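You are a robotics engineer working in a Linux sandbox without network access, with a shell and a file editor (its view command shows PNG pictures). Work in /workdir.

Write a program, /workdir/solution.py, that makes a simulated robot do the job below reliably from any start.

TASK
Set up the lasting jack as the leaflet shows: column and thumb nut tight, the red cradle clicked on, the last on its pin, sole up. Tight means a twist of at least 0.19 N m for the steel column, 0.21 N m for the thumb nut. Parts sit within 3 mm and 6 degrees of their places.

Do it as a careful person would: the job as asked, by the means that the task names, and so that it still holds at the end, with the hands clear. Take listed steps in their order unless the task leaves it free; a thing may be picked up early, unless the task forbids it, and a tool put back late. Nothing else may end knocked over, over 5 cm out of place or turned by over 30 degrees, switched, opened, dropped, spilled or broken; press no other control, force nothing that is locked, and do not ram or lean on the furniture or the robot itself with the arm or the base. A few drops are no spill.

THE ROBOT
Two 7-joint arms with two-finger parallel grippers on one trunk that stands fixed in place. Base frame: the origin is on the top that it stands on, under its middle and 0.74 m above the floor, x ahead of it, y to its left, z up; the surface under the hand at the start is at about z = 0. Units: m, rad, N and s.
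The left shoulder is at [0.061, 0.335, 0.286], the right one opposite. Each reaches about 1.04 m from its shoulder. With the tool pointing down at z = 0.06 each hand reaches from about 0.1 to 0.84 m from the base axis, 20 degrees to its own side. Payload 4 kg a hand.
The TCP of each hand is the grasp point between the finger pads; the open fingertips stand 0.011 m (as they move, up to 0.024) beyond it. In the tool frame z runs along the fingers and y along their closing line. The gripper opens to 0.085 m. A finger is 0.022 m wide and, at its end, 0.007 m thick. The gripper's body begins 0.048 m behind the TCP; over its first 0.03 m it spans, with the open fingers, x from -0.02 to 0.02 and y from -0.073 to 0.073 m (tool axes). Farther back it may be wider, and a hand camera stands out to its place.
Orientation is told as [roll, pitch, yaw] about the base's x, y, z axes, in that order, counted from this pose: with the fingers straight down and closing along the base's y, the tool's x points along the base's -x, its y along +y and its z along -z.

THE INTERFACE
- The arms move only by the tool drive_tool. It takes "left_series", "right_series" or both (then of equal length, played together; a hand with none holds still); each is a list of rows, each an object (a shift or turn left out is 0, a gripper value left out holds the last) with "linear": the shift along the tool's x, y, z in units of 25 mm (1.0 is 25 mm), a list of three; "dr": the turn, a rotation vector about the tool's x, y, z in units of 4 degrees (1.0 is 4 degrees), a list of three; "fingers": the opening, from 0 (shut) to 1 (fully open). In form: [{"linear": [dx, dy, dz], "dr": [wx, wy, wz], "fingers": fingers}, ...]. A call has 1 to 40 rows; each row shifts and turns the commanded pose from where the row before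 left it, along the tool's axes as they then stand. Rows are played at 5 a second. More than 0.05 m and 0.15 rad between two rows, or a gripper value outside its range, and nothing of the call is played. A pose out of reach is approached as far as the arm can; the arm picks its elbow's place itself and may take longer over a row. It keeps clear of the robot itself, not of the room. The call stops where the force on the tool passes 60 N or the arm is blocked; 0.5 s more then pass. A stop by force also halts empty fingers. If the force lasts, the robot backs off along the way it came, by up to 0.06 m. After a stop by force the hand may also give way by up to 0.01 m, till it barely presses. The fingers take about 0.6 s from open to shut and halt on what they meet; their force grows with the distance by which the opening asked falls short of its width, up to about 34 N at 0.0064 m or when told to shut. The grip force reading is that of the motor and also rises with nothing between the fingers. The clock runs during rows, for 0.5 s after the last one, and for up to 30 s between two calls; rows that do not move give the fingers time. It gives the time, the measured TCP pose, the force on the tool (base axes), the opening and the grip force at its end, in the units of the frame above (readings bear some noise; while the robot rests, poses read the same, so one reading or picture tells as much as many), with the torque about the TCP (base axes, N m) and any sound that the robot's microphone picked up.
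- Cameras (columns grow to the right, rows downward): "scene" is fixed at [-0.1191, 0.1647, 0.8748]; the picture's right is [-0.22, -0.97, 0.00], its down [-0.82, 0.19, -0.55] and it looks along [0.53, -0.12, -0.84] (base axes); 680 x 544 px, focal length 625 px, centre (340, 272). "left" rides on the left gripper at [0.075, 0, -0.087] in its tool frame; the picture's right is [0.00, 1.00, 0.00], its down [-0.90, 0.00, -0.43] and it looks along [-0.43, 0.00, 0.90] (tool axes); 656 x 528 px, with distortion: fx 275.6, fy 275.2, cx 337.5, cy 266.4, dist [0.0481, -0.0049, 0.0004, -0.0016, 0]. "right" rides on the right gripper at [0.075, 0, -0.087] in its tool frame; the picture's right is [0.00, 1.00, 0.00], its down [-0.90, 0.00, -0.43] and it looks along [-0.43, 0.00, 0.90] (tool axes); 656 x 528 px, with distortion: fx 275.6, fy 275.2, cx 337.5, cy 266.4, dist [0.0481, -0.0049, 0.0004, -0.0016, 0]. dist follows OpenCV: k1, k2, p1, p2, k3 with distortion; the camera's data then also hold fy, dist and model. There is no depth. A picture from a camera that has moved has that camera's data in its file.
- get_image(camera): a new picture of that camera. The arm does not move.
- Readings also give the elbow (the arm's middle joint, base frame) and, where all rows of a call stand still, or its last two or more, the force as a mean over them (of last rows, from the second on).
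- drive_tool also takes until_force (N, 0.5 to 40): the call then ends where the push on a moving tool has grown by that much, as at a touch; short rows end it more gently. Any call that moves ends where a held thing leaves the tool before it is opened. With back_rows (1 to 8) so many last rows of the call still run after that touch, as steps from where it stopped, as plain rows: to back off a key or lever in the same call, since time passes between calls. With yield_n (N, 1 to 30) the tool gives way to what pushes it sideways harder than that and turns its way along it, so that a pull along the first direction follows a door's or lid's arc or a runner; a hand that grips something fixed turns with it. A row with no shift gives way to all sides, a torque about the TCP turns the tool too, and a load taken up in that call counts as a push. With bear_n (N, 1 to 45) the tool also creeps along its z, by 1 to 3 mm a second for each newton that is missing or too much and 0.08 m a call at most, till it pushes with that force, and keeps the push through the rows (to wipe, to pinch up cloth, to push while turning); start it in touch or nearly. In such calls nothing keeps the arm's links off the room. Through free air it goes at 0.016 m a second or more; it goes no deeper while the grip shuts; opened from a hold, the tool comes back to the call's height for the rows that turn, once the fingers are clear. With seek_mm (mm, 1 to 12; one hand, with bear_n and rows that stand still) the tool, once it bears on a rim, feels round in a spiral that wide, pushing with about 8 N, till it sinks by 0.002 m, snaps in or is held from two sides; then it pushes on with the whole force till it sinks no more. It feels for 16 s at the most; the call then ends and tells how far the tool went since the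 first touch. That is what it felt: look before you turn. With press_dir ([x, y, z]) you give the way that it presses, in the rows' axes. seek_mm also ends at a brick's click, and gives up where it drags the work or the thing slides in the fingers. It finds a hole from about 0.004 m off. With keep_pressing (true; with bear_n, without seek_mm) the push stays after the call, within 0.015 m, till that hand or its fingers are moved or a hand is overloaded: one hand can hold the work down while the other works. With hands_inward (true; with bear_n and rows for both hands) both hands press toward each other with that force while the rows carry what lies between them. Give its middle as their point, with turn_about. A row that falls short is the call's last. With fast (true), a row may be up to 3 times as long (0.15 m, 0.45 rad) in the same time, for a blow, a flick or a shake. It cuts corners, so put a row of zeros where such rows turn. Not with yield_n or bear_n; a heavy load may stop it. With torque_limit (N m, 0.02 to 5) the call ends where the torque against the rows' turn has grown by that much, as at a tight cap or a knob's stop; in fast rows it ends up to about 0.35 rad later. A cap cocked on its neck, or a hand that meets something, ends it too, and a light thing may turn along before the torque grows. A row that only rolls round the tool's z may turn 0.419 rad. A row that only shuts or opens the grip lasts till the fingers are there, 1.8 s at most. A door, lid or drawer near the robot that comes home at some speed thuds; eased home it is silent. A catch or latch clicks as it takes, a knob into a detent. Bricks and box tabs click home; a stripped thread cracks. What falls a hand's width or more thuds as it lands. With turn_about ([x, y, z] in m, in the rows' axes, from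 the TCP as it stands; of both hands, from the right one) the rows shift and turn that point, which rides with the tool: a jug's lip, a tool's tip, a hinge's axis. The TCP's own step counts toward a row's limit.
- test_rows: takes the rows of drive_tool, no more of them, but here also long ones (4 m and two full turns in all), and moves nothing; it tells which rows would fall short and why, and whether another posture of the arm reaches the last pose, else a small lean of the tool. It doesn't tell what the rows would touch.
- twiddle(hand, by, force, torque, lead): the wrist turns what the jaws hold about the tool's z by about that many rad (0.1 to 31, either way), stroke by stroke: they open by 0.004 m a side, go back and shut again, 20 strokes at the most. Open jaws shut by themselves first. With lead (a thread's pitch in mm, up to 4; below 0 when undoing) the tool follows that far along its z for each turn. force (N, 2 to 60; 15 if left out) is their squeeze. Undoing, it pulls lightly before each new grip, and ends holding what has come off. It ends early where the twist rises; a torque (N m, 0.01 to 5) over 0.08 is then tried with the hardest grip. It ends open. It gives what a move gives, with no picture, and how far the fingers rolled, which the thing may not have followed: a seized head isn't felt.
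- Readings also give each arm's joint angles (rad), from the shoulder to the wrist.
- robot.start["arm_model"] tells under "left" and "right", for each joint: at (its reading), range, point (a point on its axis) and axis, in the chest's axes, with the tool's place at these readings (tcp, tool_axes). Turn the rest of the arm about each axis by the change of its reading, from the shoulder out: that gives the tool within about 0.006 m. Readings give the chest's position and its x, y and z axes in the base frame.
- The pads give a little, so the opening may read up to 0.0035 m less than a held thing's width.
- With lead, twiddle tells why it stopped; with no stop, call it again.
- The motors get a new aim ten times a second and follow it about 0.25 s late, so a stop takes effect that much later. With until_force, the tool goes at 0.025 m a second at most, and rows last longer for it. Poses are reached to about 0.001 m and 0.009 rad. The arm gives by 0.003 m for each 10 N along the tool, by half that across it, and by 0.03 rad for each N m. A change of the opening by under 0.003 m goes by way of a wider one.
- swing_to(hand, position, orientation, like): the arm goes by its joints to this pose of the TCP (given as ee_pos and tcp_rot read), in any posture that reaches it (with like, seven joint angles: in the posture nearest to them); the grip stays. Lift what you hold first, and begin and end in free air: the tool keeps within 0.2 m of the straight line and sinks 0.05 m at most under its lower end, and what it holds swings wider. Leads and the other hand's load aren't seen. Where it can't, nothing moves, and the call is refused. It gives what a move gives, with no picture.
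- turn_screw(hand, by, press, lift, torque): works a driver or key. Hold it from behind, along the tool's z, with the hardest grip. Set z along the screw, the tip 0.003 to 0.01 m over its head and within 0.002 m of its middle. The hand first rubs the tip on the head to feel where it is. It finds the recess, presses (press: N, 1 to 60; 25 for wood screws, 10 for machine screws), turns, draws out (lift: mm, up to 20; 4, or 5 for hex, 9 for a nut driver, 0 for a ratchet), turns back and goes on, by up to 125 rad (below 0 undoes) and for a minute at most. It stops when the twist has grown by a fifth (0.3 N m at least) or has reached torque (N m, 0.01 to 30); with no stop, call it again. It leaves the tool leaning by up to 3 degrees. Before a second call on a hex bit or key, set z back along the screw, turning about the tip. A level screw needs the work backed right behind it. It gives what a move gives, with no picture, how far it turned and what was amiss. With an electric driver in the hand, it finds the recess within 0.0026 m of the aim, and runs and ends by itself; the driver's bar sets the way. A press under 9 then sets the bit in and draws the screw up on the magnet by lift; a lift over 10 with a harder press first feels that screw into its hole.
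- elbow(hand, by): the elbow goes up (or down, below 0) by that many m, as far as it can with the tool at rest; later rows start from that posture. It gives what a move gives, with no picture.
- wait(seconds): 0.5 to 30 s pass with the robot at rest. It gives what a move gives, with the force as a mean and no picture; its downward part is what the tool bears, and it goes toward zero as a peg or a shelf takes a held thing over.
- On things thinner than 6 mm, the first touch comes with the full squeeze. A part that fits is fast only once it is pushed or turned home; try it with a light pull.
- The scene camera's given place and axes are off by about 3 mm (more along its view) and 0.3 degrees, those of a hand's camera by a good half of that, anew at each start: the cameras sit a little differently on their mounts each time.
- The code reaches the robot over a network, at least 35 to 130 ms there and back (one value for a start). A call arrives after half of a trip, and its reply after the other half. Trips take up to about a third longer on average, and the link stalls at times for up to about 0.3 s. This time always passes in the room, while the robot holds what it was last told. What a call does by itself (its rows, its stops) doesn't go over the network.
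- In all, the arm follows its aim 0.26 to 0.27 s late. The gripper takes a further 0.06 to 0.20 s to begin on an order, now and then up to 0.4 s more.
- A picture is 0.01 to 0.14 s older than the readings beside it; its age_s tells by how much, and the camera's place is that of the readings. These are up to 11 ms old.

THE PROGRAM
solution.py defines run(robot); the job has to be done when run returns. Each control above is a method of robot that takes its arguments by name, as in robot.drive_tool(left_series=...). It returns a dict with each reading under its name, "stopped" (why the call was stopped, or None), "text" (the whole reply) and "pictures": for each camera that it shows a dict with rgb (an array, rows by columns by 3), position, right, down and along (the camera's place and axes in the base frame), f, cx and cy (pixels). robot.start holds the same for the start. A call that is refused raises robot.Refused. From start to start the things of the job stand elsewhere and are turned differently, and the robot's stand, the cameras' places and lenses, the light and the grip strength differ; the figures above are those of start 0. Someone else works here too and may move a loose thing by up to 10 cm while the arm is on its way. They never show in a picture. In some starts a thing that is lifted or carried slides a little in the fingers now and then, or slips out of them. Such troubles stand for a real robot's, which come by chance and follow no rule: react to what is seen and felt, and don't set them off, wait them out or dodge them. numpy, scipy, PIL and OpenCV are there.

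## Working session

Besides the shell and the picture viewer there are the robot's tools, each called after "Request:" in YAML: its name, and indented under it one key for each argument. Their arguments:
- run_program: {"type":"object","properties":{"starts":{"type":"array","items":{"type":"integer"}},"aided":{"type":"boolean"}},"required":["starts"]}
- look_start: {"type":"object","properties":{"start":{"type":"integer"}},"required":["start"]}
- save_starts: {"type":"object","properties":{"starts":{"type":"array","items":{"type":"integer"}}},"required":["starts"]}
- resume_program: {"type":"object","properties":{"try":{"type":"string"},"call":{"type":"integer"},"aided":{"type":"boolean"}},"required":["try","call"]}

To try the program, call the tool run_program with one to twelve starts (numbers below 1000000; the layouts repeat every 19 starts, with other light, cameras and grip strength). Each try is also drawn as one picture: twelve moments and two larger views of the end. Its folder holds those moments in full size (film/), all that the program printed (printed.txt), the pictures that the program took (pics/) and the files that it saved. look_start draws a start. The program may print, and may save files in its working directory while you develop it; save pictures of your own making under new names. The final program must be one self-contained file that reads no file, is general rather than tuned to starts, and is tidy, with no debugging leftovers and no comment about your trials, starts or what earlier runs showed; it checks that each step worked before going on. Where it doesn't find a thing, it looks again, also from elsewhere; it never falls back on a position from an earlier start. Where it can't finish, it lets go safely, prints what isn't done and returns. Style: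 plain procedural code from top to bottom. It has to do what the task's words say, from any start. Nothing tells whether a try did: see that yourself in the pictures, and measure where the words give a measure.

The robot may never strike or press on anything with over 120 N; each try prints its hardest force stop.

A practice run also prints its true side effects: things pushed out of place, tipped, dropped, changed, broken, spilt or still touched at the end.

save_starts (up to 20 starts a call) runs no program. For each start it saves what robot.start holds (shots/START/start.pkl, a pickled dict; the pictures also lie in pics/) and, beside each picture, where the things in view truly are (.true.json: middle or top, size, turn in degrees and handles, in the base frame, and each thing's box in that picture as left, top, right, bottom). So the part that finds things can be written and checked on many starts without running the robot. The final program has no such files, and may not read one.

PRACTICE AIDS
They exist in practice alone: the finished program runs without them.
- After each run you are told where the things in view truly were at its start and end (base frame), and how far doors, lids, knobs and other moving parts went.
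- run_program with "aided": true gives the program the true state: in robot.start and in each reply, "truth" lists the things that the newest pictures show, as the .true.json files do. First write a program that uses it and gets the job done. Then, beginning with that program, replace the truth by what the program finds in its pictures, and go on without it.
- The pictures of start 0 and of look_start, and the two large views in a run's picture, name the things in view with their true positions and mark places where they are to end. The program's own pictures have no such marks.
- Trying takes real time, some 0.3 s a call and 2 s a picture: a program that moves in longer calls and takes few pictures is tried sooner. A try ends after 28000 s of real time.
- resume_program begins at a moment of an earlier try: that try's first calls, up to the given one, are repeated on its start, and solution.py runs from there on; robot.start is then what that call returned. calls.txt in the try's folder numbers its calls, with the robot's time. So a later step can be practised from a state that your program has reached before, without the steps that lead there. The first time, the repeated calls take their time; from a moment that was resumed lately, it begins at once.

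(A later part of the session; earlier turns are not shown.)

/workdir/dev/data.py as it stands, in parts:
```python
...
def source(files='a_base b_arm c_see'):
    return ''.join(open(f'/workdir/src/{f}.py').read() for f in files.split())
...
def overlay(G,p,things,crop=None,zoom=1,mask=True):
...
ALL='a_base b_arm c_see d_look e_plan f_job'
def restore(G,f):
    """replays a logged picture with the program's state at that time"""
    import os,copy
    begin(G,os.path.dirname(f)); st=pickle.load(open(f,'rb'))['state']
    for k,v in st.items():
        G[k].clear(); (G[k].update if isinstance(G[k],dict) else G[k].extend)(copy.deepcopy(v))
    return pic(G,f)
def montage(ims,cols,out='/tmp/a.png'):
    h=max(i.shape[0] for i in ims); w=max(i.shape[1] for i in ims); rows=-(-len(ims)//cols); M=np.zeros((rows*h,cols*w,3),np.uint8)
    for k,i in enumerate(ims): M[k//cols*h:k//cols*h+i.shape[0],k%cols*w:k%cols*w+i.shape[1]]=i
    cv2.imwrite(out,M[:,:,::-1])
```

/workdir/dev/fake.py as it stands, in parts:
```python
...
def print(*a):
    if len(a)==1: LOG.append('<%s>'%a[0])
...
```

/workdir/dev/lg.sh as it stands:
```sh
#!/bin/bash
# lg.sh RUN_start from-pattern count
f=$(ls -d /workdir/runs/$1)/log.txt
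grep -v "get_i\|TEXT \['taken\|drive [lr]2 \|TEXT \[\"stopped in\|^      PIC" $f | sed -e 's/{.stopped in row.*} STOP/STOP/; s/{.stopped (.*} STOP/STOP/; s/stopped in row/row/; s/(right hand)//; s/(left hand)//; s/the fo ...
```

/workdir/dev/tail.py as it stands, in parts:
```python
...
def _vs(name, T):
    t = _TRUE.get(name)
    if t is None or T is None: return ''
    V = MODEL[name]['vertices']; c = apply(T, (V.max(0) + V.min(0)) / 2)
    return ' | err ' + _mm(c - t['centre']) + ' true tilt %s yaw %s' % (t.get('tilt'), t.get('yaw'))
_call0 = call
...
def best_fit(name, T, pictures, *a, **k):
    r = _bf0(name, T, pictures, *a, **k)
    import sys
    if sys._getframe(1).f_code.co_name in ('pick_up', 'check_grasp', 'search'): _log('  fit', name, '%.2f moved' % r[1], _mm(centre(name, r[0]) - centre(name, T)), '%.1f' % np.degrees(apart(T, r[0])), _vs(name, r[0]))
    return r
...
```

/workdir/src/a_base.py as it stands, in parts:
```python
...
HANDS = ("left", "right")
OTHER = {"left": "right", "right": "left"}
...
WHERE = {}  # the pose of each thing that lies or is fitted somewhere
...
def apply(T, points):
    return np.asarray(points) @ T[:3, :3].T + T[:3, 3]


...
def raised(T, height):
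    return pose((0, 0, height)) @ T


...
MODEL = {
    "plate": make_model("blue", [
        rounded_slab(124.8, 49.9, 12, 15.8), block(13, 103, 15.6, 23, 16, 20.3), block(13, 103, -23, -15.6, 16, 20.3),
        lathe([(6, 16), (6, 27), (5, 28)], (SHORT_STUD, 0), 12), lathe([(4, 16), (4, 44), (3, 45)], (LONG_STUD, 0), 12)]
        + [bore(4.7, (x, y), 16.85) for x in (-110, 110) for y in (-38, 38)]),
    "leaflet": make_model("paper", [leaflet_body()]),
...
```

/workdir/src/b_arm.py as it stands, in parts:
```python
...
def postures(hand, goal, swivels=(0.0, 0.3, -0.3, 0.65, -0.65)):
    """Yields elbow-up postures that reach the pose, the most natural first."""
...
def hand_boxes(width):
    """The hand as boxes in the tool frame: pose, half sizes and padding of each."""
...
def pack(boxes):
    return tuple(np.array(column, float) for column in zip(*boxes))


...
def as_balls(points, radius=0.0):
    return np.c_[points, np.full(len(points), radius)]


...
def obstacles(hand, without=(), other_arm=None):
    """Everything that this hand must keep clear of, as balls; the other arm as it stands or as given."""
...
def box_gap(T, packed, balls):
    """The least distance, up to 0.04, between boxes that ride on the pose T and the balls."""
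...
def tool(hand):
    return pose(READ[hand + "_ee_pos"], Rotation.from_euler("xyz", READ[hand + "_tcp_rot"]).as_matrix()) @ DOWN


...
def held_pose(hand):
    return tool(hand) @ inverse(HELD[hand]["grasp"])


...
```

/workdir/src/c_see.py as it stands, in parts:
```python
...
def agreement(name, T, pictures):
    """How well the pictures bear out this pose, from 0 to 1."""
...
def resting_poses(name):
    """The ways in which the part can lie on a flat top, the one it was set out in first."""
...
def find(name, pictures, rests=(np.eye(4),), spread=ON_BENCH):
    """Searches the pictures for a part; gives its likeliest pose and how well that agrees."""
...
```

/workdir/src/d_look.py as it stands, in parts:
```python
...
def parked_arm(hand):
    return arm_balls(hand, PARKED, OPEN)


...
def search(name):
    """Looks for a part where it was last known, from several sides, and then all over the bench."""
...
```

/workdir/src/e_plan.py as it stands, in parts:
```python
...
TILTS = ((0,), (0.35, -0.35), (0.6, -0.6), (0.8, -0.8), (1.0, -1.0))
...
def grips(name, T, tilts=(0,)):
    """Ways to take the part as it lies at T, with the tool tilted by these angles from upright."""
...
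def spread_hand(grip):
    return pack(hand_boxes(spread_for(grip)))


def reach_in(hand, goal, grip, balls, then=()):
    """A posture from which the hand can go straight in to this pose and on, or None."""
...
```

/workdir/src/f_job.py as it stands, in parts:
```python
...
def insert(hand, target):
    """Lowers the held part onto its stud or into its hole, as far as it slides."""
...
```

View /workdir/runs/015_start10/film.png

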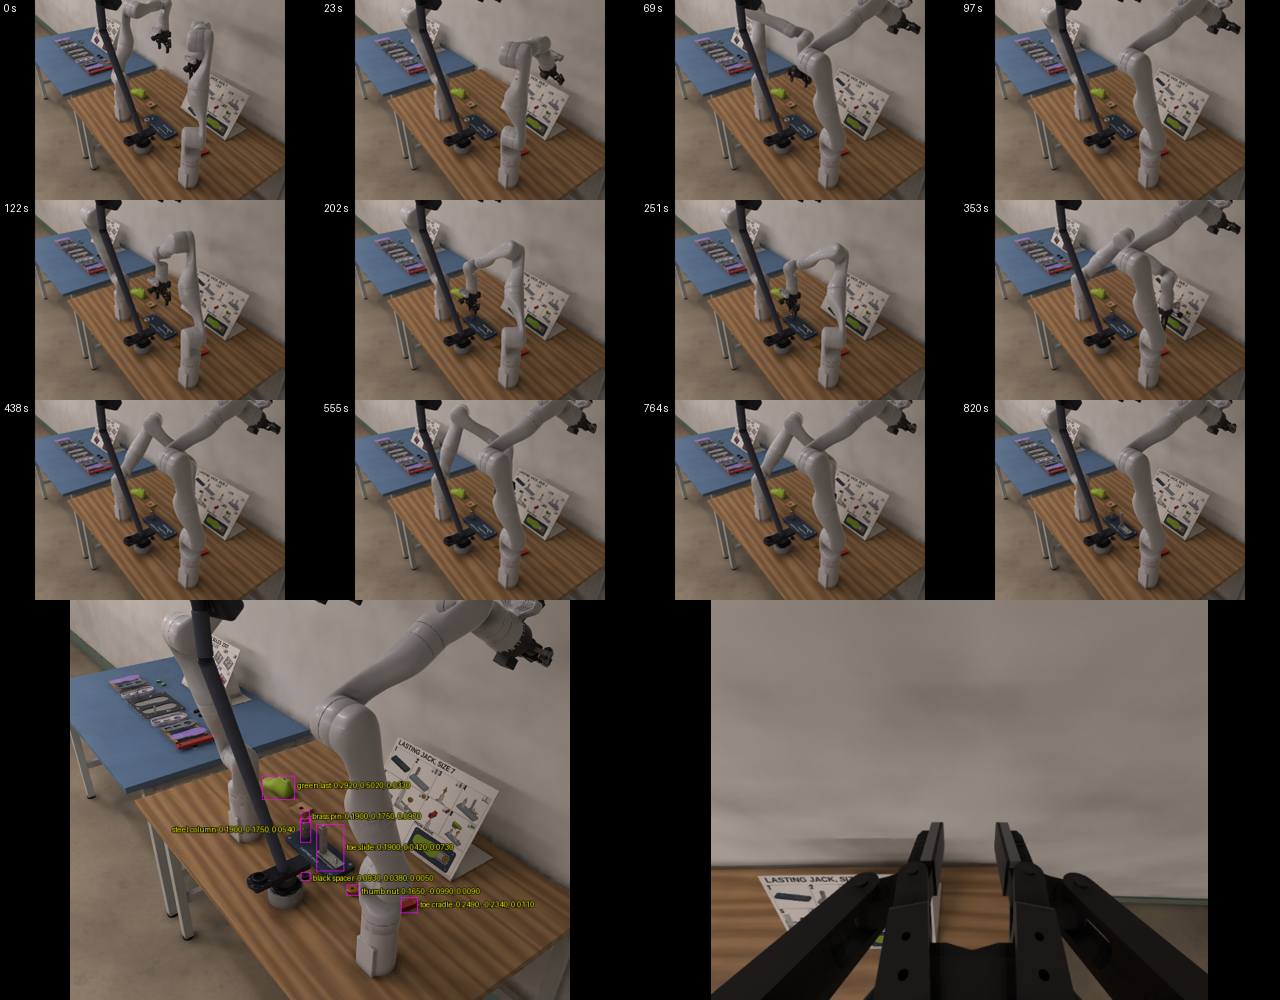

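```bash
cd /workdir; grep -h "fit .* moved\|check_grasp part" runs/015_*/log.txt | grep -B1 "check_grasp part" | grep -v "^--" | paste - - | awk '{print}' | sed -e 's/< check_grasp part moved in tool axes//; s/ -> .*//; s/true tilt/tt/g; s/yaw [-0-9.]*//g' | cut -c1-170 | sort -s -k2,2 | head -120; grep -n -B3 "fit slide 0.63 moved \[0.1 5.1" runs/015_start10/log.txt | cut -c1-80
```

```text
  fit column 0.60 moved [-0.3 -0.7 -0.1] 0.0  | err [-0.2 -0.7 -0.5] tt 0 	 [0.0 0.0 0.0] [0.0 0.0 0.0] | err [0.2 0.0 -0.4] tt 0 
  fit column 0.86 moved [-0.8 0.8 -0.4] 0.6  | err [-0.7 0.5 -0.5] tt 0 	 [0.0 0.0 0.0] [0.0 0.0 0.0] | err [0.1 -0.3 -0.1] tt 0 
  fit column 0.76 moved [-0.6 -0.1 -0.8] 0.4  | err [-0.2 0.0 -1.3] tt 0 	 [0.0 0.0 0.0] [0.0 0.0 0.0] | err [0.5 0.2 -0.5] tt 0 
  fit column 0.63 moved [0.5 0.1 -0.1] 0.2  | err [0.5 0.2 -0.5] tt 0 	 [0.0 0.0 0.0] [0.0 0.0 0.0] | err [0.1 0.1 -0.4] tt 0 
  fit column 0.61 moved [-0.1 -0.6 -0.0] 0.0  | err [0.2 -0.4 0.4] tt 0 	 [0.0 0.0 0.0] [0.0 0.0 0.0] | err [0.3 0.2 0.4] tt 0 
  fit column 0.62 moved [1.2 0.1 -0.6] 0.3  | err [0.7 -0.4 -0.3] tt 0 	 [0.0 0.0 0.0] [0.0 0.0 0.0] | err [-0.5 -0.5 0.3] tt 0 
  fit column 0.70 moved [0.5 0.1 -0.4] 0.1  | err [0.5 0.4 -0.7] tt 0 	 [0.0 0.0 0.0] [0.0 0.0 0.0] | err [-0.0 0.3 -0.3] tt 0 
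  fit column 0.71 moved [0.1 -0.1 0.7] 0.7  | err [-0.5 -0.6 0.4] tt 0 	 [0.0 0.0 0.0] [0.0 0.0 0.0] | err [-0.6 -0.5 -0.3] tt 0 
  fit column 0.67 moved [-0.0 0.1 0.5] 0.7  | err [-0.6 0.2 0.7] tt 0 	 [0.0 0.0 0.0] [0.0 0.0 0.0] | err [-0.5 0.0 0.2] tt 0 
  fit cradle 0.79 moved [-0.2 -0.6 -0.7] 0.3  | err [-0.5 -0.0 -1.0] tt 0 	 [0.0 0.0 0.0] [0.0 0.0 0.0] | err [-0.4 0.5 -0.3] tt 0 
  fit cradle 0.86 moved [-1.1 -0.3 -0.7] 1.1  | err [-0.5 -0.6 -1.0] tt 0 	 [0.0 0.0 0.0] [0.0 0.0 0.0] | err [0.6 -0.3 -0.3] tt 0 
  fit cradle 0.83 moved [-0.0 -0.7 -0.6] 0.5  | err [0.4 -0.4 -0.8] tt 0 	 [0.0 0.0 0.0] [0.0 0.0 0.0] | err [0.4 0.3 -0.2] tt 0 
  fit cradle 0.82 moved [-1.1 -0.2 -1.0] 1.1  | err [-1.8 0.3 -0.8] tt 0 	 [0.0 0.0 0.0] [0.0 0.0 0.0] | err [-0.8 0.5 0.2] tt 0 
  fit cradle 0.87 moved [-0.5 -0.0 -0.5] 0.7  | err [-0.5 0.6 -0.2] tt 0 	 [0.0 0.0 0.0] [0.0 0.0 0.0] | err [-0.0 0.6 0.3] tt 0 
  fit cradle 0.87 moved [-0.5 -0.1 -0.5] 0.6  | err [-1.0 0.2 -0.1] tt 0 	 [0.0 0.0 0.0] [0.0 0.0 0.0] | err [-0.6 0.3 0.4] tt 0 
  fit cradle 0.80 moved [-0.6 -0.0 -0.9] 0.5  | err [-0.6 -0.3 -1.1] tt 0 	 [0.0 0.0 0.0] [0.0 0.0 0.0] | err [-0.1 -0.3 -0.2] tt 0 
  fit cradle 0.76 moved [-0.7 -0.3 -0.9] 1.5  | err [-0.7 -0.8 -1.1] tt 0 	 [0.0 0.0 0.0] [0.0 0.0 0.0] | err [-0.1 -0.5 -0.2] tt 0 
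  fit last 0.71 moved [-0.2 0.1 -0.2] 3.0  | err [0.9 -0.2 -0.1] tt 90 	 [0.3 -0.1 -0.1] [-2.9 0.6 -0.4] | err [0.9 -0.2 -0.1] tt 90 
  fit last 0.75 moved [-0.8 -1.2 0.1] 3.9  | err [0.0 -1.5 0.5] tt 91 	 [0.5 0.6 -1.2] [3.8 -0.3 -0.9] | err [0.0 -1.5 0.5] tt 91 
  fit last 0.78 moved [-0.0 0.5 0.4] 2.4  | err [0.5 1.4 1.3] tt 178 	 [0.0 0.5 -0.4] [2.4 -0.0 -0.1] | err [0.5 1.4 1.3] tt 178 
  fit last 0.80 moved [-0.0 0.2 0.3] 1.0  | err [-0.2 1.6 1.9] tt 175 	 [0.0 0.1 -0.3] [0.7 -0.7 -0.1] | err [-0.2 1.6 1.9] tt 175 
  fit last 0.81 moved [-0.0 0.1 0.1] 0.4  | err [0.3 2.0 1.7] tt 175 	 [0.0 0.1 -0.1] [0.4 -0.1 0.1] | err [0.3 2.0 1.7] tt 175 
  fit last 0.80 moved [0.1 0.1 -0.1] 0.3  | err [0.1 1.5 1.5] tt 177 	 [-0.1 0.1 0.0] [0.1 0.2 -0.3] | err [0.1 1.5 1.5] tt 177 
  fit last 0.47 moved [-0.4 -0.6 -2.1] 2.1  | err [-0.6 0.1 -2.5] tt 90 	 [2.1 0.1 -0.6] [-1.3 -1.4 0.7] | err [-0.6 0.1 -2.5] tt 90 
  fit last 0.86 moved [1.0 0.0 1.4] 2.0  | err [-0.3 -0.4 -0.8] tt 90 	 [-1.5 0.8 0.0] [0.2 -2.0 -0.1] | err [-0.3 -0.4 -0.8] tt 90 
  fit last 0.91 moved [-0.1 -0.6 -0.4] 2.6  | err [0.1 -0.3 0.3] tt 180 	 [-0.6 -0.1 0.4] [0.0 2.6 0.2] | err [0.1 -0.3 0.3] tt 180 
  fit last 0.81 moved [1.2 4.6 4.3] 3.6  | err [0.2 -0.1 3.0] tt 85 	 [-4.4 -0.6 4.6] [0.5 -3.4 -1.0] | err [0.2 -0.1 3.0] tt 85 
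  fit last 0.83 moved [-0.1 -0.1 -2.9] 1.1  | err [0.1 0.6 0.3] tt 85 	 [2.9 0.3 -0.0] [-0.6 0.7 -0.6] | err [0.1 0.6 0.3] tt 85 
  fit last 0.78 moved [0.1 -2.4 0.5] 1.6  | err [-0.5 0.5 1.1] tt 179 	 [2.4 -0.1 -0.5] [-0.4 -1.5 -0.4] | err [-0.5 0.5 1.1] tt 179 
  fit last 0.53 moved [0.7 0.1 -0.9] 1.1  | err [1.4 0.6 -0.6] tt 90 	 [1.2 -0.1 -0.1] [-0.2 -0.6 0.9] | err [1.4 0.6 -0.6] tt 90 
  fit last 0.75 moved [-1.5 -0.4 0.7] 0.7  | err [0.4 0.6 -0.6] tt 90 	 [-1.5 0.7 -0.4] [-0.0 -0.7 0.2] | err [0.4 0.6 -0.6] tt 90 
  fit last 0.89 moved [-1.7 2.3 -0.7] 3.1  | err [-0.4 -0.2 -0.5] tt 176 	 [2.3 -1.7 0.7] [-2.1 1.4 -1.7] | err [-0.4 -0.2 -0.5] tt 176 
  fit last 0.91 moved [-0.5 -1.3 2.5] 4.0  | err [0.8 -0.5 -0.0] tt 177 	 [-1.3 -0.4 -2.5] [-1.5 3.7 -0.2] | err [0.8 -0.5 -0.0] tt 177 
  fit last 0.72 moved [-0.4 0.4 0.0] 1.4  | err [0.5 -0.2 1.1] tt 97 	 [0.2 0.3 0.4] [-1.3 0.4 -0.5] | err [0.5 -0.2 1.1] tt 97 
  fit last 0.78 moved [0.5 -0.0 -0.3] 2.4  | err [0.4 0.8 -0.3] tt 97 	 [-0.1 0.6 -0.0] [1.6 -1.7 -0.4] | err [0.4 0.8 -0.3] tt 97 
  fit last 0.87 moved [0.1 -0.6 0.1] 1.7  | err [0.5 -0.7 1.0] tt 179 	 [0.6 -0.1 -0.1] [-1.3 -1.0 0.1] | err [0.5 -0.7 1.0] tt 179 
  fit last 0.63 moved [4.5 0.3 -5.1] 3.4  | err [1.0 0.7 -0.7] tt 90 	 [-6.8 0.6 -0.3] [-0.8 -3.1 1.2] | err [1.0 0.7 -0.7] tt 90 
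  fit last 0.59 moved [0.1 0.4 0.1] 0.8  | err [-0.4 -0.1 1.0] tt 3 	 [0.4 -0.1 -0.1] [-0.7 -0.4 0.1] | err [-0.4 -0.1 1.0] tt 3 
  fit last 0.63 moved [-0.7 -0.3 -0.4] 1.3  | err [-0.4 -0.8 -0.4] tt 90 	 [0.6 0.5 0.3] [0.1 -1.1 -0.7] | err [-0.4 -0.8 -0.4] tt 90 
  fit last 0.80 moved [1.8 -0.4 -0.2] 1.1  | err [0.9 -1.1 -0.6] tt 90 	 [1.8 -0.0 -0.4] [0.3 0.8 -0.8] | err [0.9 -1.1 -0.6] tt 90 
  fit last 0.78 moved [-0.4 1.2 0.3] 0.7  | err [-1.0 0.3 1.1] tt 179 	 [-1.2 0.4 -0.3] [0.7 -0.1 0.1] | err [-1.0 0.3 1.1] tt 179 
  fit nut 0.62 moved [-0.4 -0.3 -0.6] 3.2  | err [-0.0 -0.1 -1.0] tt 1 	 [0.0 0.0 0.0] [0.0 0.0 0.0] | err [0.3 0.1 -0.4] tt 1 
  fit nut 0.69 moved [0.4 -0.6 -1.0] 2.7  | err [0.4 -0.3 -1.0] tt 2 	 [0.0 0.0 0.0] [0.0 0.0 0.0] | err [-0.0 0.2 0.0] tt 2 
  fit nut 0.69 moved [-1.2 -1.1 -1.3] 2.2  | err [-0.6 -1.4 -1.2] tt 1 	 [0.0 0.0 0.0] [0.0 0.0 0.0] | err [0.6 -0.4 0.1] tt 1 
  fit nut 0.67 moved [-0.4 -0.6 -0.1] 2.6  | err [-0.6 -1.1 -0.2] tt 83 	 [0.0 0.0 0.0] [0.0 0.0 0.0] | err [-0.2 -0.5 -0.1] tt 83 
  fit nut 0.78 moved [-0.4 0.5 0.2] 2.3  | err [-0.4 0.1 -0.0] tt 83 	 [0.0 0.0 0.0] [0.0 0.0 0.0] | err [-0.0 -0.4 -0.2] tt 83 
  fit nut 0.70 moved [-0.7 0.6 -1.1] 1.9  | err [-0.4 0.8 -1.2] tt 0 	 [0.0 0.0 0.0] [0.0 0.0 0.0] | err [0.3 0.2 -0.1] tt 0 
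  fit nut 0.59 moved [-0.7 0.5 -1.1] 2.3  | err [-0.6 0.8 -1.2] tt 1 	 [0.0 0.0 0.0] [0.0 0.0 0.0] | err [-0.0 0.4 -0.1] tt 1 
  fit nut 0.59 moved [-0.6 0.5 -1.2] 1.9  | err [-0.9 1.2 -1.4] tt 0 	 [0.0 0.0 0.0] [0.0 0.0 0.0] | err [-0.3 0.7 -0.2] tt 0 
  fit nut 0.64 moved [-1.1 0.8 -1.8] 1.7  | err [-1.0 1.1 -2.1] tt 0 	 [0.0 0.0 0.0] [0.0 0.0 0.0] | err [0.0 0.3 -0.3] tt 0 
  fit pin 0.54 moved [-0.1 0.2 0.2] 0.6  | err [0.3 0.5 0.2] tt 0 	 [0.0 0.0 0.0] [0.0 0.0 0.0] | err [0.4 0.3 0.0] tt 0 
  fit pin 0.56 moved [0.3 -0.1 0.5] 0.5  | err [0.3 0.2 0.5] tt 0 	 [0.0 0.0 0.0] [0.0 0.0 0.0] | err [0.0 0.3 0.0] tt 0 
  fit pin 0.50 moved [0.1 -0.0 0.1] 0.1  | err [0.1 0.1 0.2] tt 0 	 [0.0 0.0 0.0] [0.0 0.0 0.0] | err [0.0 0.2 0.1] tt 0 
  fit pin 0.68 moved [0.1 0.0 0.9] 1.5  | err [0.2 -0.0 0.5] tt 0 	 [0.0 0.0 0.0] [0.0 0.0 0.0] | err [0.0 -0.1 -0.3] tt 0 
  fit pin 0.71 moved [-0.3 0.6 -0.2] 0.5  | err [-0.9 -0.0 -0.1] tt 61 	 [0.0 0.0 0.0] [0.0 0.0 0.0] | err [-0.6 -0.6 0.1] tt 61 
  fit pin 0.59 moved [0.4 0.8 0.8] 0.9  | err [0.3 0.1 0.4] tt 61 	 [0.0 0.0 0.0] [0.0 0.0 0.0] | err [-0.1 -0.6 -0.4] tt 61 
  fit pin 0.56 moved [-1.3 0.7 -0.6] 0.6  | err [-1.6 1.1 -0.9] tt 0 	 [0.0 0.0 0.0] [0.0 0.0 0.0] | err [-0.3 0.4 -0.4] tt 0 
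  fit pin 0.65 moved [0.3 -0.3 -0.1] 0.0  | err [-0.2 0.0 -0.0] tt 0 	 [0.0 0.0 0.0] [0.0 0.0 0.0] | err [-0.5 0.4 0.1] tt 0 
  fit pin 0.55 moved [0.1 -0.3 -0.5] 0.9  | err [0.3 0.1 0.8] tt 0 	 [0.0 0.0 0.0] [0.0 0.0 0.0] | err [0.1 0.4 1.3] tt 0 
  fit pin 0.57 moved [-0.1 -0.3 -0.1] 0.1  | err [-0.5 -0.4 -0.3] tt 0 	 [0.0 0.0 0.0] [0.0 0.0 0.0] | err [-0.4 -0.2 -0.2] tt 0 
  fit pin 0.67 moved [0.1 -0.2 -0.3] 0.6  | err [0.5 -0.4 -0.4] tt 0 	 [0.0 0.0 0.0] [0.0 0.0 0.0] | err [0.4 -0.2 -0.1] tt 0 
  fit slide 0.65 moved [-0.0 1.1 -1.2] 0.5  | err [0.6 1.4 -2.0] tt 0 	 [0.0 0.0 0.0] [0.0 0.0 0.0] | err [0.5 0.2 -0.9] tt 0 
  fit slide 0.58 moved [-0.2 -0.5 -1.7] 0.5  | err [0.2 -0.3 -1.8] tt 0 	 [0.0 0.0 0.0] [0.0 0.0 0.0] | err [0.2 0.3 0.0] tt 0 
  fit slide 0.63 moved [0.1 5.1 14.9] 4.9  | err [0.2 1.8 12.8] tt 0 	 [5.1 0.1 -14.8] [0.9 -4.8 0.2] | err [0.2 1.8 12.8] tt 0 
  fit slide 0.20 moved [0.1 4.0 2.9] 2.8  | err [-0.2 13.0 -1.9] tt 30 	 [0.0 0.0 0.0] [0.0 0.0 0.0] | err [-0.4 7.8 -5.5] tt 30 
  fit slide 0.52 moved [0.6 11.5 18.8] 0.6  | err [0.1 19.2 13.0] tt 30 	 [8.9 0.2 -20.2] [-0.5 -0.2 0.1] | err [0.1 19.2 13.0] tt 30 
  fit slide 0.14 moved [0.1 3.8 0.1] 3.5  | err [0.0 22.0 -0.5] tt 50 	 [0.0 0.0 0.0] [0.0 0.0 0.0] | err [-0.1 16.6 -1.5] tt 50 
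  fit slide 0.51 moved [-0.0 3.5 7.1] 3.3  | err [-0.1 18.9 4.7] tt 50 	 [2.0 -0.0 -7.7] [-0.0 -3.3 -0.1] | err [-0.1 18.9 4.7] tt 50 
  fit slide 0.20 moved [-0.1 1.0 -14.6] 0.5  | err [-0.4 18.7 -14.3] tt 56 	 [0.0 0.0 0.0] [0.0 0.0 0.0] | err [-0.1 17.5 0.3] tt 56 
  fit slide 0.08 moved [-0.1 -0.8 -7.2] 0.5  | err [-0.4 16.7 -5.1] tt 50 	 [0.0 0.0 0.0] [0.0 0.0 0.0] | err [-0.2 17.3 2.0] tt 50 
  fit slide 0.58 moved [-0.1 0.9 -1.1] 0.8  | err [0.5 1.0 -1.1] tt 0 	 [0.0 0.0 0.0] [0.0 0.0 0.0] | err [0.5 -0.3 -0.2] tt 0 
  fit slide 0.58 moved [0.0 2.7 10.4] 1.7  | err [0.1 2.8 9.9] tt 0 	 [2.7 0.0 -10.4] [0.6 -1.6 -0.2] | err [0.1 2.8 9.9] tt 0 
  fit slide 0.19 moved [-0.2 1.0 -1.6] 1.5  | err [-0.6 8.6 -13.1] tt 31 	 [0.0 0.0 0.0] [0.0 0.0 0.0] | err [-0.4 8.2 -11.0] tt 31 
  fit slide 0.51 moved [0.5 12.2 17.2] 3.4  | err [0.3 18.6 5.1] tt 30 	 [10.6 0.3 -18.3] [-0.1 -3.4 0.0] | err [0.3 18.6 5.1] tt 30 
  fit slide 0.20 moved [0.1 4.9 1.1] 1.8  | err [-0.2 20.1 -10.8] tt 56 	 [0.0 0.0 0.0] [0.0 0.0 0.0] | err [-0.2 14.3 -12.4] tt 56 
  fit slide 0.53 moved [-0.6 6.3 9.1] 4.2  | err [-0.3 18.5 -4.2] tt 56 	 [4.2 -0.6 -10.3] [-0.9 -4.1 0.4] | err [-0.3 18.5 -4.2] tt 56 
  fit slide 0.15 moved [0.0 -0.6 -1.8] 1.6  | err [-0.5 18.8 -6.1] tt 58 	 [0.0 0.0 0.0] [0.0 0.0 0.0] | err [-0.5 18.7 -4.8] tt 58 
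  fit slide 0.08 moved [0.9 1.5 -8.2] 2.9  | err [10.5 18.4 -11.1] tt 53 	 [0.0 0.0 0.0] [0.0 0.0 0.0] | err [9.1 15.8 -3.8] tt 53 
  fit slide 0.62 moved [0.0 0.9 -1.0] 0.7  | err [0.2 1.6 -1.1] tt 0 	 [0.0 0.0 0.0] [0.0 0.0 0.0] | err [0.2 0.5 -0.3] tt 0 
  fit slide 0.65 moved [0.0 -0.0 0.2] 0.3  | err [-0.1 0.3 -0.6] tt 0 	 [0.0 0.0 0.0] [0.0 0.0 0.0] | err [-0.0 0.4 -0.7] tt 0 
  fit slide 0.70 moved [0.2 0.2 0.6] 0.5  | err [0.3 -0.0 0.1] tt 0 	 [0.0 0.0 0.0] [0.0 0.0 0.0] | err [-0.0 -0.2 -0.6] tt 0 
  fit slide 0.67 moved [-0.2 4.9 -4.0] 0.4  | err [-0.1 3.9 2.3] tt 4 	 [-4.8 0.2 4.1] [0.0 -0.1 -0.4] | err [-0.1 3.9 2.3] tt 4 
  fit slide 0.55 moved [0.3 -2.6 -3.1] 1.2  | err [-0.3 1.8 -2.2] tt 1 	 [2.4 -0.2 3.2] [-0.2 1.2 0.1] | err [-0.3 1.8 -2.2] tt 1 
  fit slide 0.68 moved [-0.4 1.5 3.5] 3.4  | err [-0.4 3.3 4.1] tt 0 	 [-1.5 0.4 -3.5] [0.1 -3.4 -0.5] | err [-0.4 3.3 4.1] tt 0 
  fit slide 0.59 moved [-0.0 -2.9 1.6] 3.9  | err [-0.8 3.1 4.4] tt 2 	 [2.8 -0.0 -1.7] [0.1 -3.9 0.4] | err [-0.8 3.1 4.4] tt 2 
  fit slide 0.60 moved [0.1 0.4 -1.2] 0.9  | err [-0.8 4.5 3.6] tt 2 	 [0.0 0.0 0.0] [0.0 0.0 0.0] | err [-1.0 3.7 4.6] tt 2 
  fit slide 0.59 moved [0.3 -4.0 -3.9] 0.5  | err [-0.5 0.1 -3.7] tt 0 	 [4.5 -0.3 3.4] [-0.3 0.3 0.3] | err [-0.5 0.1 -3.7] tt 0 
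  fit slide 0.61 moved [0.1 -0.8 -0.9] 0.2  | err [-0.2 -1.1 -1.0] tt 0 	 [0.0 0.0 0.0] [0.0 0.0 0.0] | err [-0.2 -0.2 -0.1] tt 0 
  fit slide 0.69 moved [0.2 1.5 4.9] 2.8  | err [-0.1 3.1 5.6] tt 0 	 [-1.5 -0.2 -4.9] [-0.3 -2.8 0.1] | err [-0.1 3.1 5.6] tt 0 
  fit slide 0.44 moved [-0.3 -1.6 -0.8] 4.1  | err [-0.0 3.8 4.1] tt 0 	 [1.6 0.3 0.7] [0.2 -4.1 -0.0] | err [-0.0 3.8 4.1] tt 0 
  fit slide 0.61 moved [-0.2 4.6 1.9] 4.2  | err [-0.2 4.1 7.6] tt 4 	 [-4.7 0.2 -1.7] [0.0 4.1 -0.8] | err [-0.2 4.1 7.6] tt 4 
  fit slide 0.46 moved [-0.6 -5.7 -4.6] 1.3  | err [0.0 0.6 -0.1] tt 1 	 [6.0 0.5 4.3] [0.9 -0.2 0.9] | err [0.0 0.6 -0.1] tt 1 
  fit spacer 0.57 moved [0.1 0.2 -0.4] 1.2  | err [-0.4 0.5 -0.4] tt 0 	 [0.0 0.0 0.0] [0.0 0.0 0.0] | err [-0.5 0.3 0.0] tt 0 
  fit spacer 0.54 moved [-0.0 0.0 0.2] 0.4  | err [0.1 0.4 -0.2] tt 0 	 [0.0 0.0 0.0] [0.0 0.0 0.0] | err [0.1 0.4 -0.4] tt 0 
  fit spacer 0.55 moved [0.3 -0.3 -0.2] 1.3  | err [-0.2 -0.1 0.4] tt 0 	 [0.0 0.0 0.0] [0.0 0.0 0.0] | err [-0.5 0.2 0.6] tt 0 
  fit spacer 0.63 moved [-0.1 -0.0 0.6] 0.8  | err [0.3 0.1 0.2] tt 0 	 [0.0 0.0 0.0] [0.0 0.0 0.0] | err [0.4 0.1 -0.4] tt 0 
  fit spacer 0.60 moved [0.1 0.1 0.4] 0.4  | err [0.5 -0.0 0.8] tt 0 	 [0.0 0.0 0.0] [0.0 0.0 0.0] | err [0.4 -0.1 0.4] tt 0 
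  fit spacer 0.58 moved [-0.0 0.1 0.4] 0.7  | err [-0.5 -0.8 0.5] tt 0 	 [0.0 0.0 0.0] [0.0 0.0 0.0] | err [-0.5 -0.9 0.1] tt 0 
  fit spacer 0.69 moved [-0.5 0.2 -0.6] 1.1  | err [-0.8 0.6 -1.0] tt 0 	 [0.0 0.0 0.0] [0.0 0.0 0.0] | err [-0.2 0.4 -0.4] tt 0 
255-   #160 367.8 get_i l  {'taken': ''} 
256-      TEXT ['taken']
257-      PIC v022
258:  fit slide 0.63 moved [0.1 5.1 14.9] 4.9  | err [0.2 1.8 12.8] true tilt 0 
```

```bash
cd /workdir; grep -c "fit slide" runs/015_*/log.txt | tr '\n' ' '; cat > /tmp/t.py <<'E'
import sys; sys.path.insert(0,'/workdir/dev')
from data import *
exec(source(ALL)); G=globals()
import re
ims=[]
for d in ('015_start10','015_start0','015_start2'):
    L=open(f'runs/{d}/log.txt').read().split('\n')
    ks=[i for i,l in enumerate(L) if l.startswith('> check_grasp') and 'slide' in l][:1]
    for i in ks:
        v=next(l for l in L[i:] if 'PIC' in l).split()[1]
        p=restore(G,f'runs/{d}/{v}.pkl'); h=p['camera']; T=held_pose(h)
        A,w=best_fit('slide',T,[p],(0.004, 0.0003, 0.004, 0.01, 0.06, 0.01),tool(h)[:3,:3])
        print(d,v,agreement('slide',T,[p]),w,[ (t['centre'],t.get('tilt')) for t in p['truth'] if 'slide' in t['name']] if not isinstance(p['truth'],dict) else p['truth'])
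        im=overlay(G,p,[('slide',T),('slide',A)],crop=420,mask=False); ims.append(im)
montage(ims,3)
E
python /tmp/t.py
```

```text
runs/015_start0/log.txt:3 runs/015_start1/log.txt:3 runs/015_start10/log.txt:30 runs/015_start13/log.txt:3 runs/015_start2/log.txt:4 runs/015_start3/log.txt:6 runs/015_start5/log.txt:3 runs/015_start6/log.txt:6 015_start10 v022 0.46153282989602923 0.6296505205309862 [([0.189, 0.045, 0.142], 0)]
015_start0 v022 0.6350306351333419 0.6516680052517578 [([0.393, 0.06, 0.142], 0)]
015_start2 v022 0.5033979507060811 0.6712011779574482 [([0.239, -0.006, 0.135], 4)]
```

View /tmp/a.png

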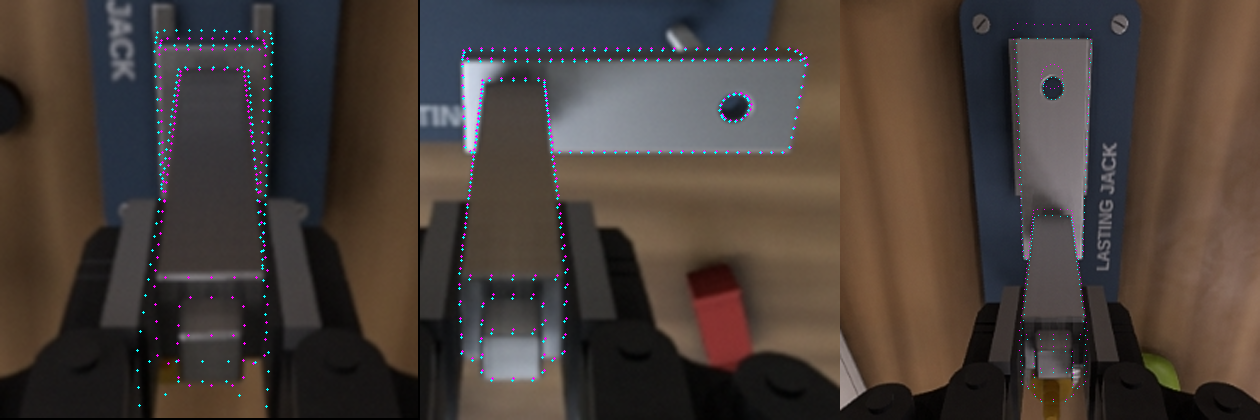

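```bash
cd /workdir; cat > dev/ins.py <<'E'
import sys,glob,re
for d in sorted(glob.glob('/workdir/runs/%s_start*'%sys.argv[1]),key=lambda d:int(d.split('start')[1])):
    out=[];name=''
    for l in open(d+'/log.txt'):
        if l.startswith('> fit ====='): name=l.split()[-1]
        if l.startswith('> insert'): out.append(' '+name[:3]+':')
        if 'seek_mm' in l and l.startswith('   #'): out.append('S')
        if l.startswith('< insert'): out.append('%s'%re.search(r'\[(\S+) (\S+)',l).group(2) if '[' in l else '')
        if l.startswith('!! insert'): out.append('FAIL')
        if l.startswith('< on_its_way'): out.append('(%s %s)'%(l.split()[3],re.search(r'\[(\S+) (\S+) (\S+)\]',l).group(2)))
    print(d.split('/')[-1],''.join(out))
E
python dev/ins.py 015; dev/lg.sh 015_start2 "=========== slide" 60 150 | grep -v swing | sed -n 14,42p
```

```text
015_start0  col:7.2(0.67 1.1) pin:0.0(0.52 -0.7) sli:0.1(0.49 0.1) spa:0.0(0.65 0.1) nut:7.3(0.65 1.0) cra:-0.3(0.87 -0.2) las:SS2.4(0.84 1.6)
015_start1  col:7.1(0.72 -0.8) pin:S0.1(0.66 -0.8) sli:0.5(0.42 -0.1) spa:-0.0(0.70 0.6) nut:6.6(0.67 0.8)(0.00 0.0)(0.00 0.0) cra:-0.1(0.82 -0.5) las:-1.3(0.93 -0.7)
015_start2  col:7.6(0.60 1.0) pin:-0.0(0.57 -0.0) sli:S-2.1(0.52 -2.1) spa:-0.1(0.71 -0.5)(0.00 0.0)(0.00 0.0) nut:7.8(0.72 -0.3)(0.00 0.0)(0.00 0.0)(0.00 0.0)(0.00 0.0) cra:-0.5(0.83 -0.2)(0.00 0.0)(0.00 0.0) las:0.3(0.88 2.3)
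015_start3  col:7.1(0.67 0.7) pin:1.4(0.67 -0.8) sli:SS-3.0(0.51 -2.0) spa:0.3(0.68 1.7) nut:7.4(0.70 -0.4) cra:S-0.1(0.82 0.6)(0.00 0.0)(0.00 0.0) las:S0.3(0.92 -0.4)
015_start5  col:6.9(0.63 1.2)(0.00 0.0)(0.00 0.0) pin:-0.0(0.54 1.0) sli:-0.0(0.43 -0.7) spa:-0.2(0.65 1.0) nut:7.5(0.73 -0.6) cra:-0.3(0.83 -0.8) las:0.5(0.79 1.7)
015_start6  col:7.2(0.67 1.4) pin:0.3(0.51 -0.2) sli:SS0.3(0.50 -1.5)(0.14 19.9)(0.14 19.9) spa:0.3(0.67 1.1) nut:7.5(0.72 -0.4) cra:6.5(0.83 -1.7)(0.00 0.0)(0.00 0.0) las:1.5(0.87 1.6)
015_start10  col:7.1(0.65 1.5) pin:0.0(0.69 -0.0) sli:SSSFAIL(0.24 8.6)(0.25 9.3) sli:SSSFAIL(0.25 25.1)(0.29 13.2) sli:0.1(0.47 0.4)
015_start13  col:7.5(0.70 1.9)(0.00 0.0)(0.00 0.0) pin:-0.3(0.47 0.2) sli:0.2(0.52 -0.1) spa:0.2(0.66 -0.3) nut:6.7(0.63 1.1) cra:-0.2(0.91 -0.0)(0.00 0.0)(0.00 0.0)
> insert right [239.5 -6.6 16.0] tilt 0.0 yaw -90.0
> check_grasp right slide
  fit slide 0.67 moved [-0.2 4.9 -4.0] 0.4  | err [-0.1 3.9 2.3] true tilt 4 yaw -90.0
< check_grasp part moved in tool axes [-4.8 0.2 4.1] [0.0 -0.1 -0.4] | err [-0.1 3.9 2.3] true tilt 4 yaw -90.0 -> [238.7 -2.1 80.8] tilt 0.2 yaw -90.
   #160 359.4 drive r5 p[238.3 24.4 156.4] r[-0.2 0.4 90.5] F[-0.2,-1.7,-1.8] T[-0.21,0.0,0.04] w18.0 g39 {'until_force': 6}  
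   #161 360.8 drive r4 p[239.9 23.3 157.6] r[-0.1 -0.2 90.3] F[0.7,-4.3,-2.6] T[-0.3,0.07,-0.04] w18.0 g39 {'until_force': 6}  
   #162 362.2 drive r4 p[240.0 23.3 157.7] r[-0.1 -0.2 90.3] F[-0.7,-2.7,-2.3] T[-0.23,0.06,-0.04] w18.0 g39 {'until_force': 6}  
   #163 363.6 drive r4 p[240.2 23.4 157.4] r[0.0 -0.2 90.3] F[0.6,-2.6,-1.7] T[-0.29,0.03,-0.01] w18.0 g39 {'until_force': 6}  
   #164 365.0 drive r4 p[239.4 23.3 156.8] r[-0.1 -0.3 90.4] F[0.6,-2.0,-1.8] T[-0.26,-0.05,0.03] w18.0 g39 {'until_force': 6}  
   #165 367.9 drive r15 p[239.3 23.7 130.1] r[0.0 -0.6 90.4] F[0.8,0.4,-1.2] T[0.06,-0.08,0.01] w18.0 g39 {'until_force': 4} STOP row 12 : FORCE
   #166 385.2 drive r10 p[237.5 29.2 124.4] r[-1.0 2.5 90.5] F[4.5,2.1,8.2] T[0.0,-0.35,0.1] w18.0 g38 {'bear_n': 10,'seek_mm': 3,'press_dir': [0.0109
      TEXT ['the right tool went since the first touch: [-0.002,0.0045,-0.0039]']
> check_grasp right slide
  fit slide 0.55 moved [0.3 -2.6 -3.1] 1.2  | err [-0.3 1.8 -2.2] true tilt 1 yaw -89.0
< check_grasp part moved in tool axes [2.4 -0.2 3.2] [-0.2 1.2 0.1] | err [-0.3 1.8 -2.2] true tilt 1 yaw -89.0 -> [239.8 -7.7 14.4] tilt 1.9 yaw -89.
< insert off seat [0.5 -2.1 33.4] cpu 0.6
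   #169 389.2 drive r3 p[237.0 28.8 123.9] r[-0.1 2.8 90.5] F[-0.6,-0.7,-0.3] T[0.01,-0.03,-0.03] w32.6 g0   
   #170 391.4 drive r8 p[233.8 30.9 208.9] r[-0.1 2.8 90.5] F[-0.4,1.4,0.3] T[-0.01,-0.02,0.03] w32.6 g0   
   #171 393.3 drive r3 p[233.8 30.8 208.7] r[0.0 2.8 90.5] F[0.7,-0.4,-0.6] T[0.03,-0.01,0.01] w85.4 g0   
< on_its_way slide 0.52 off seat [0.4 -2.1 4.9] | err [-0.4 1.0 -2.6] true tilt 0 yaw -89.0 cpu 0.2
< fit slide cpu 1.5
> fit =========== spacer
< plan_for spacer spacer [] right w26 tilt 0 q [ 0.71   0.42   0.     2.042 -0.     0.679 -2.542] cpu 0.4
> pick_up right spacer [339.1 -88.5 0.0] tilt 0.0 yaw -0.0
  fit spacer 0.64 moved [0.2 0.2 0.0] 0.0  | err [0.3 -0.3 -0.5] true tilt 0 yaw 170.0
   #177 400.1 drive r3 p[339.1 -88.1 115.7] r[0.2 0.0 75.2] F[-0.3,-0.4,0.1] T[0.0,0.03,0.01] w40.4 g0   
   #178 403.5 drive r6 p[338.9 -89.2 61.0] r[-0.3 0.2 74.7] F[-0.5,0.1,-0.7] T[0.01,-0.02,0.02] w40.4 g0 {'until_force': 6}  
   #179 404.9 drive r4 p[339.6 -88.3 61.2] r[0.1 0.0 75.2] F[-0.3,-0.6,0.1] T[0.02,0.01,0.01] w40.4 g0 {'until_force': 6}  
   #180 407.5 drive r5 p[339.8 -87.0 26.5] r[0.1 0.0 75.2] F[-0.5,0.6,0.6] T[0.0,-0.03,-0.01] w40.4 g0 {'until_force': 6}  
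```

```bash
cd /workdir; grep -v "^   #\|TEXT" runs/015_start13/log.txt | sed -n '/=========== last/,$p' | head -32 | cut -c1-170; cat > dev/state.py <<'E'
import sys,os; os.environ['OMP_NUM_THREADS']=os.environ['OPENBLAS_NUM_THREADS']='1'; sys.path.insert(0,'/workdir/dev')
from data import *
exec(source(ALL)); G=globals()
np.set_printoptions(precision=3,suppress=True,linewidth=200)
def lastpic(d): return sorted(glob.glob(f'/workdir/runs/{d}/v*.pkl'))[-1]
def why(name,T,levels=None):
    from collections import Counter
    own = as_balls(apply(T, MODEL[name]["cloud"])); balls = {hand: obstacles(hand, (name,), parked_arm(OTHER[hand])) for hand in HANDS}
    for tilts in levels or TILTS:
        c=Counter(); best=-1
        for g in grips(name,T,tilts):
            goal=T@g['grasp']; room=box_gap(goal,spread_hand(g),balls['left']); best=max(best,room)
            if room<=0.0015: c['room']+=1; continue
            if box_gap(goal, pack(hand_boxes(g["width"] + 0.004)), own)<=0: c['own']+=1; continue
            for h in HANDS:
                if not list(islice(postures(h,goal),1)): c[h+' ik']+=1
                elif reach_in(h,goal,g,balls[h]) is None: c[h+' in']+=1
                elif reach_in(h,goal,g,balls[h],[raised(goal,0.04)]) is None: c[h+' lift']+=1
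                else: c[h+' OK']+=1
        print(tilts,dict(c),round(best,4))
E
cat > /tmp/t.py <<'E'
import sys; sys.path.insert(0,'/workdir/dev')
from state import *
p=restore(G,lastpic('015_start10')); print(WHERE['spacer'][:3,3]); why('spacer',WHERE['spacer'],[(0,),(0.1,-0.1),(0.2,-0.2),*TILTS[1:]])
ims=[overlay(G,restore(G,'/workdir/runs/015_start10/v006.pkl'),[],mask=False)]
p=restore(G,lastpic('015_start13')); T,w=find('last',[p],resting_poses('last')); print(T,w); WHERE['last']=T; why('last',T)
ims.append(overlay(G,p,[('last',T)])); montage(ims,2)
E
python /tmp/t.py
```

```text
> fit =========== last
< plan_for last last ['takes'] right w55 tilt 34 q [ 0.291  1.133 -0.006  0.794 -0.351  0.684  0.619] cpu 1.9
> pick_up right last [875.3 7.9 0.0] tilt 0.0 yaw -140.0
      PIC v040
  fit last 0.80 moved [0.0 0.0 0.0] 0.3  | err [-0.2 0.2 0.1] true tilt 0 yaw 130.0
< close_on last w 55.4 [875.3 7.9 0.0] tilt 0.0 yaw -139.7 | err [-0.2 0.2 0.1] true tilt 0 yaw 130.0 cpu 0.0
< pick_up last missing [] cpu 0.3
> pass_over right
!! travel TROUBLE the last slipped out of the fingers
!! pass_over TROUBLE the last slipped out of the fingers
!! fit TROUBLE the last slipped out of the fingers
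> free_hands 
< free_hands  cpu 0.0
> fit =========== last
> search last
      PIC v041
< find last [146.0 189.0 32.4] tilt 108.8 yaw -150.5 0.81 | err [-1.0 0.1 0.6] true tilt 108 yaw -71.0 cpu 1.5
< on_its_way last 0.00 off seat [0.0 0.0 0.0] | err [352.1 -156.1 109.9] true tilt 108 yaw -71.0 cpu 0.0
      PIC v042
< find last [146.9 189.2 32.4] tilt 108.8 yaw -150.6 0.88 | err [-0.1 0.3 0.6] true tilt 108 yaw -71.0 cpu 2.4
< on_its_way last 0.00 off seat [0.0 0.0 0.0] | err [352.1 -156.1 109.9] true tilt 108 yaw -71.0 cpu 0.0
  fit last 0.88 moved [0.0 -0.0 -0.0] 0.0  | err [-0.1 0.3 0.6] true tilt 108 yaw -71.0
  fit last 0.90 moved [-0.6 0.2 -0.9] 2.3  | err [-0.5 0.8 -0.8] true tilt 108 yaw -71.0
< search last[147.0 189.2 32.4] tilt 108.8 yaw -150.6 | err [-0.1 0.3 0.6] true tilt 108 yaw -71.0 cpu 4.7
!! plan_for TROUBLE no hand can take the last as it lies
!! fit TROUBLE no hand can take the last as it lies
> free_hands 
< free_hands  cpu 0.0
> fit =========== last
!! plan_for TROUBLE no hand can take the last as it lies
!! fit TROUBLE no hand can take the last as it lies
> free_hands 
[0.093 0.038 0.   ]
(0,) {'room': 24} -0.0001
(0.1, -0.1) {'room': 41, 'left OK': 5, 'right OK': 5, 'left lift': 2, 'right lift': 2} 0.005
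(0.2, -0.2) {'left OK': 6, 'right OK': 10, 'room': 36, 'left ik': 6, 'right lift': 2} 0.0114
(0.35, -0.35) {} -1
(0.6, -0.6) {} -1
(0.8, -0.8) {} -1
(1.0, -1.0) {} -1
[[-0.871 -0.109 -0.48   0.147]
 [-0.489  0.309  0.816  0.189]
 [ 0.059  0.945 -0.322  0.032]
 [ 0.     0.     0.     1.   ]] 0.9107583379491898
(0,) {'room': 4} -0.0374
(0.35, -0.35) {'room': 3, 'left ik': 1, 'right in': 1} 0.0096
(0.6, -0.6) {} -1
(0.8, -0.8) {} -1
(1.0, -1.0) {} -1
```

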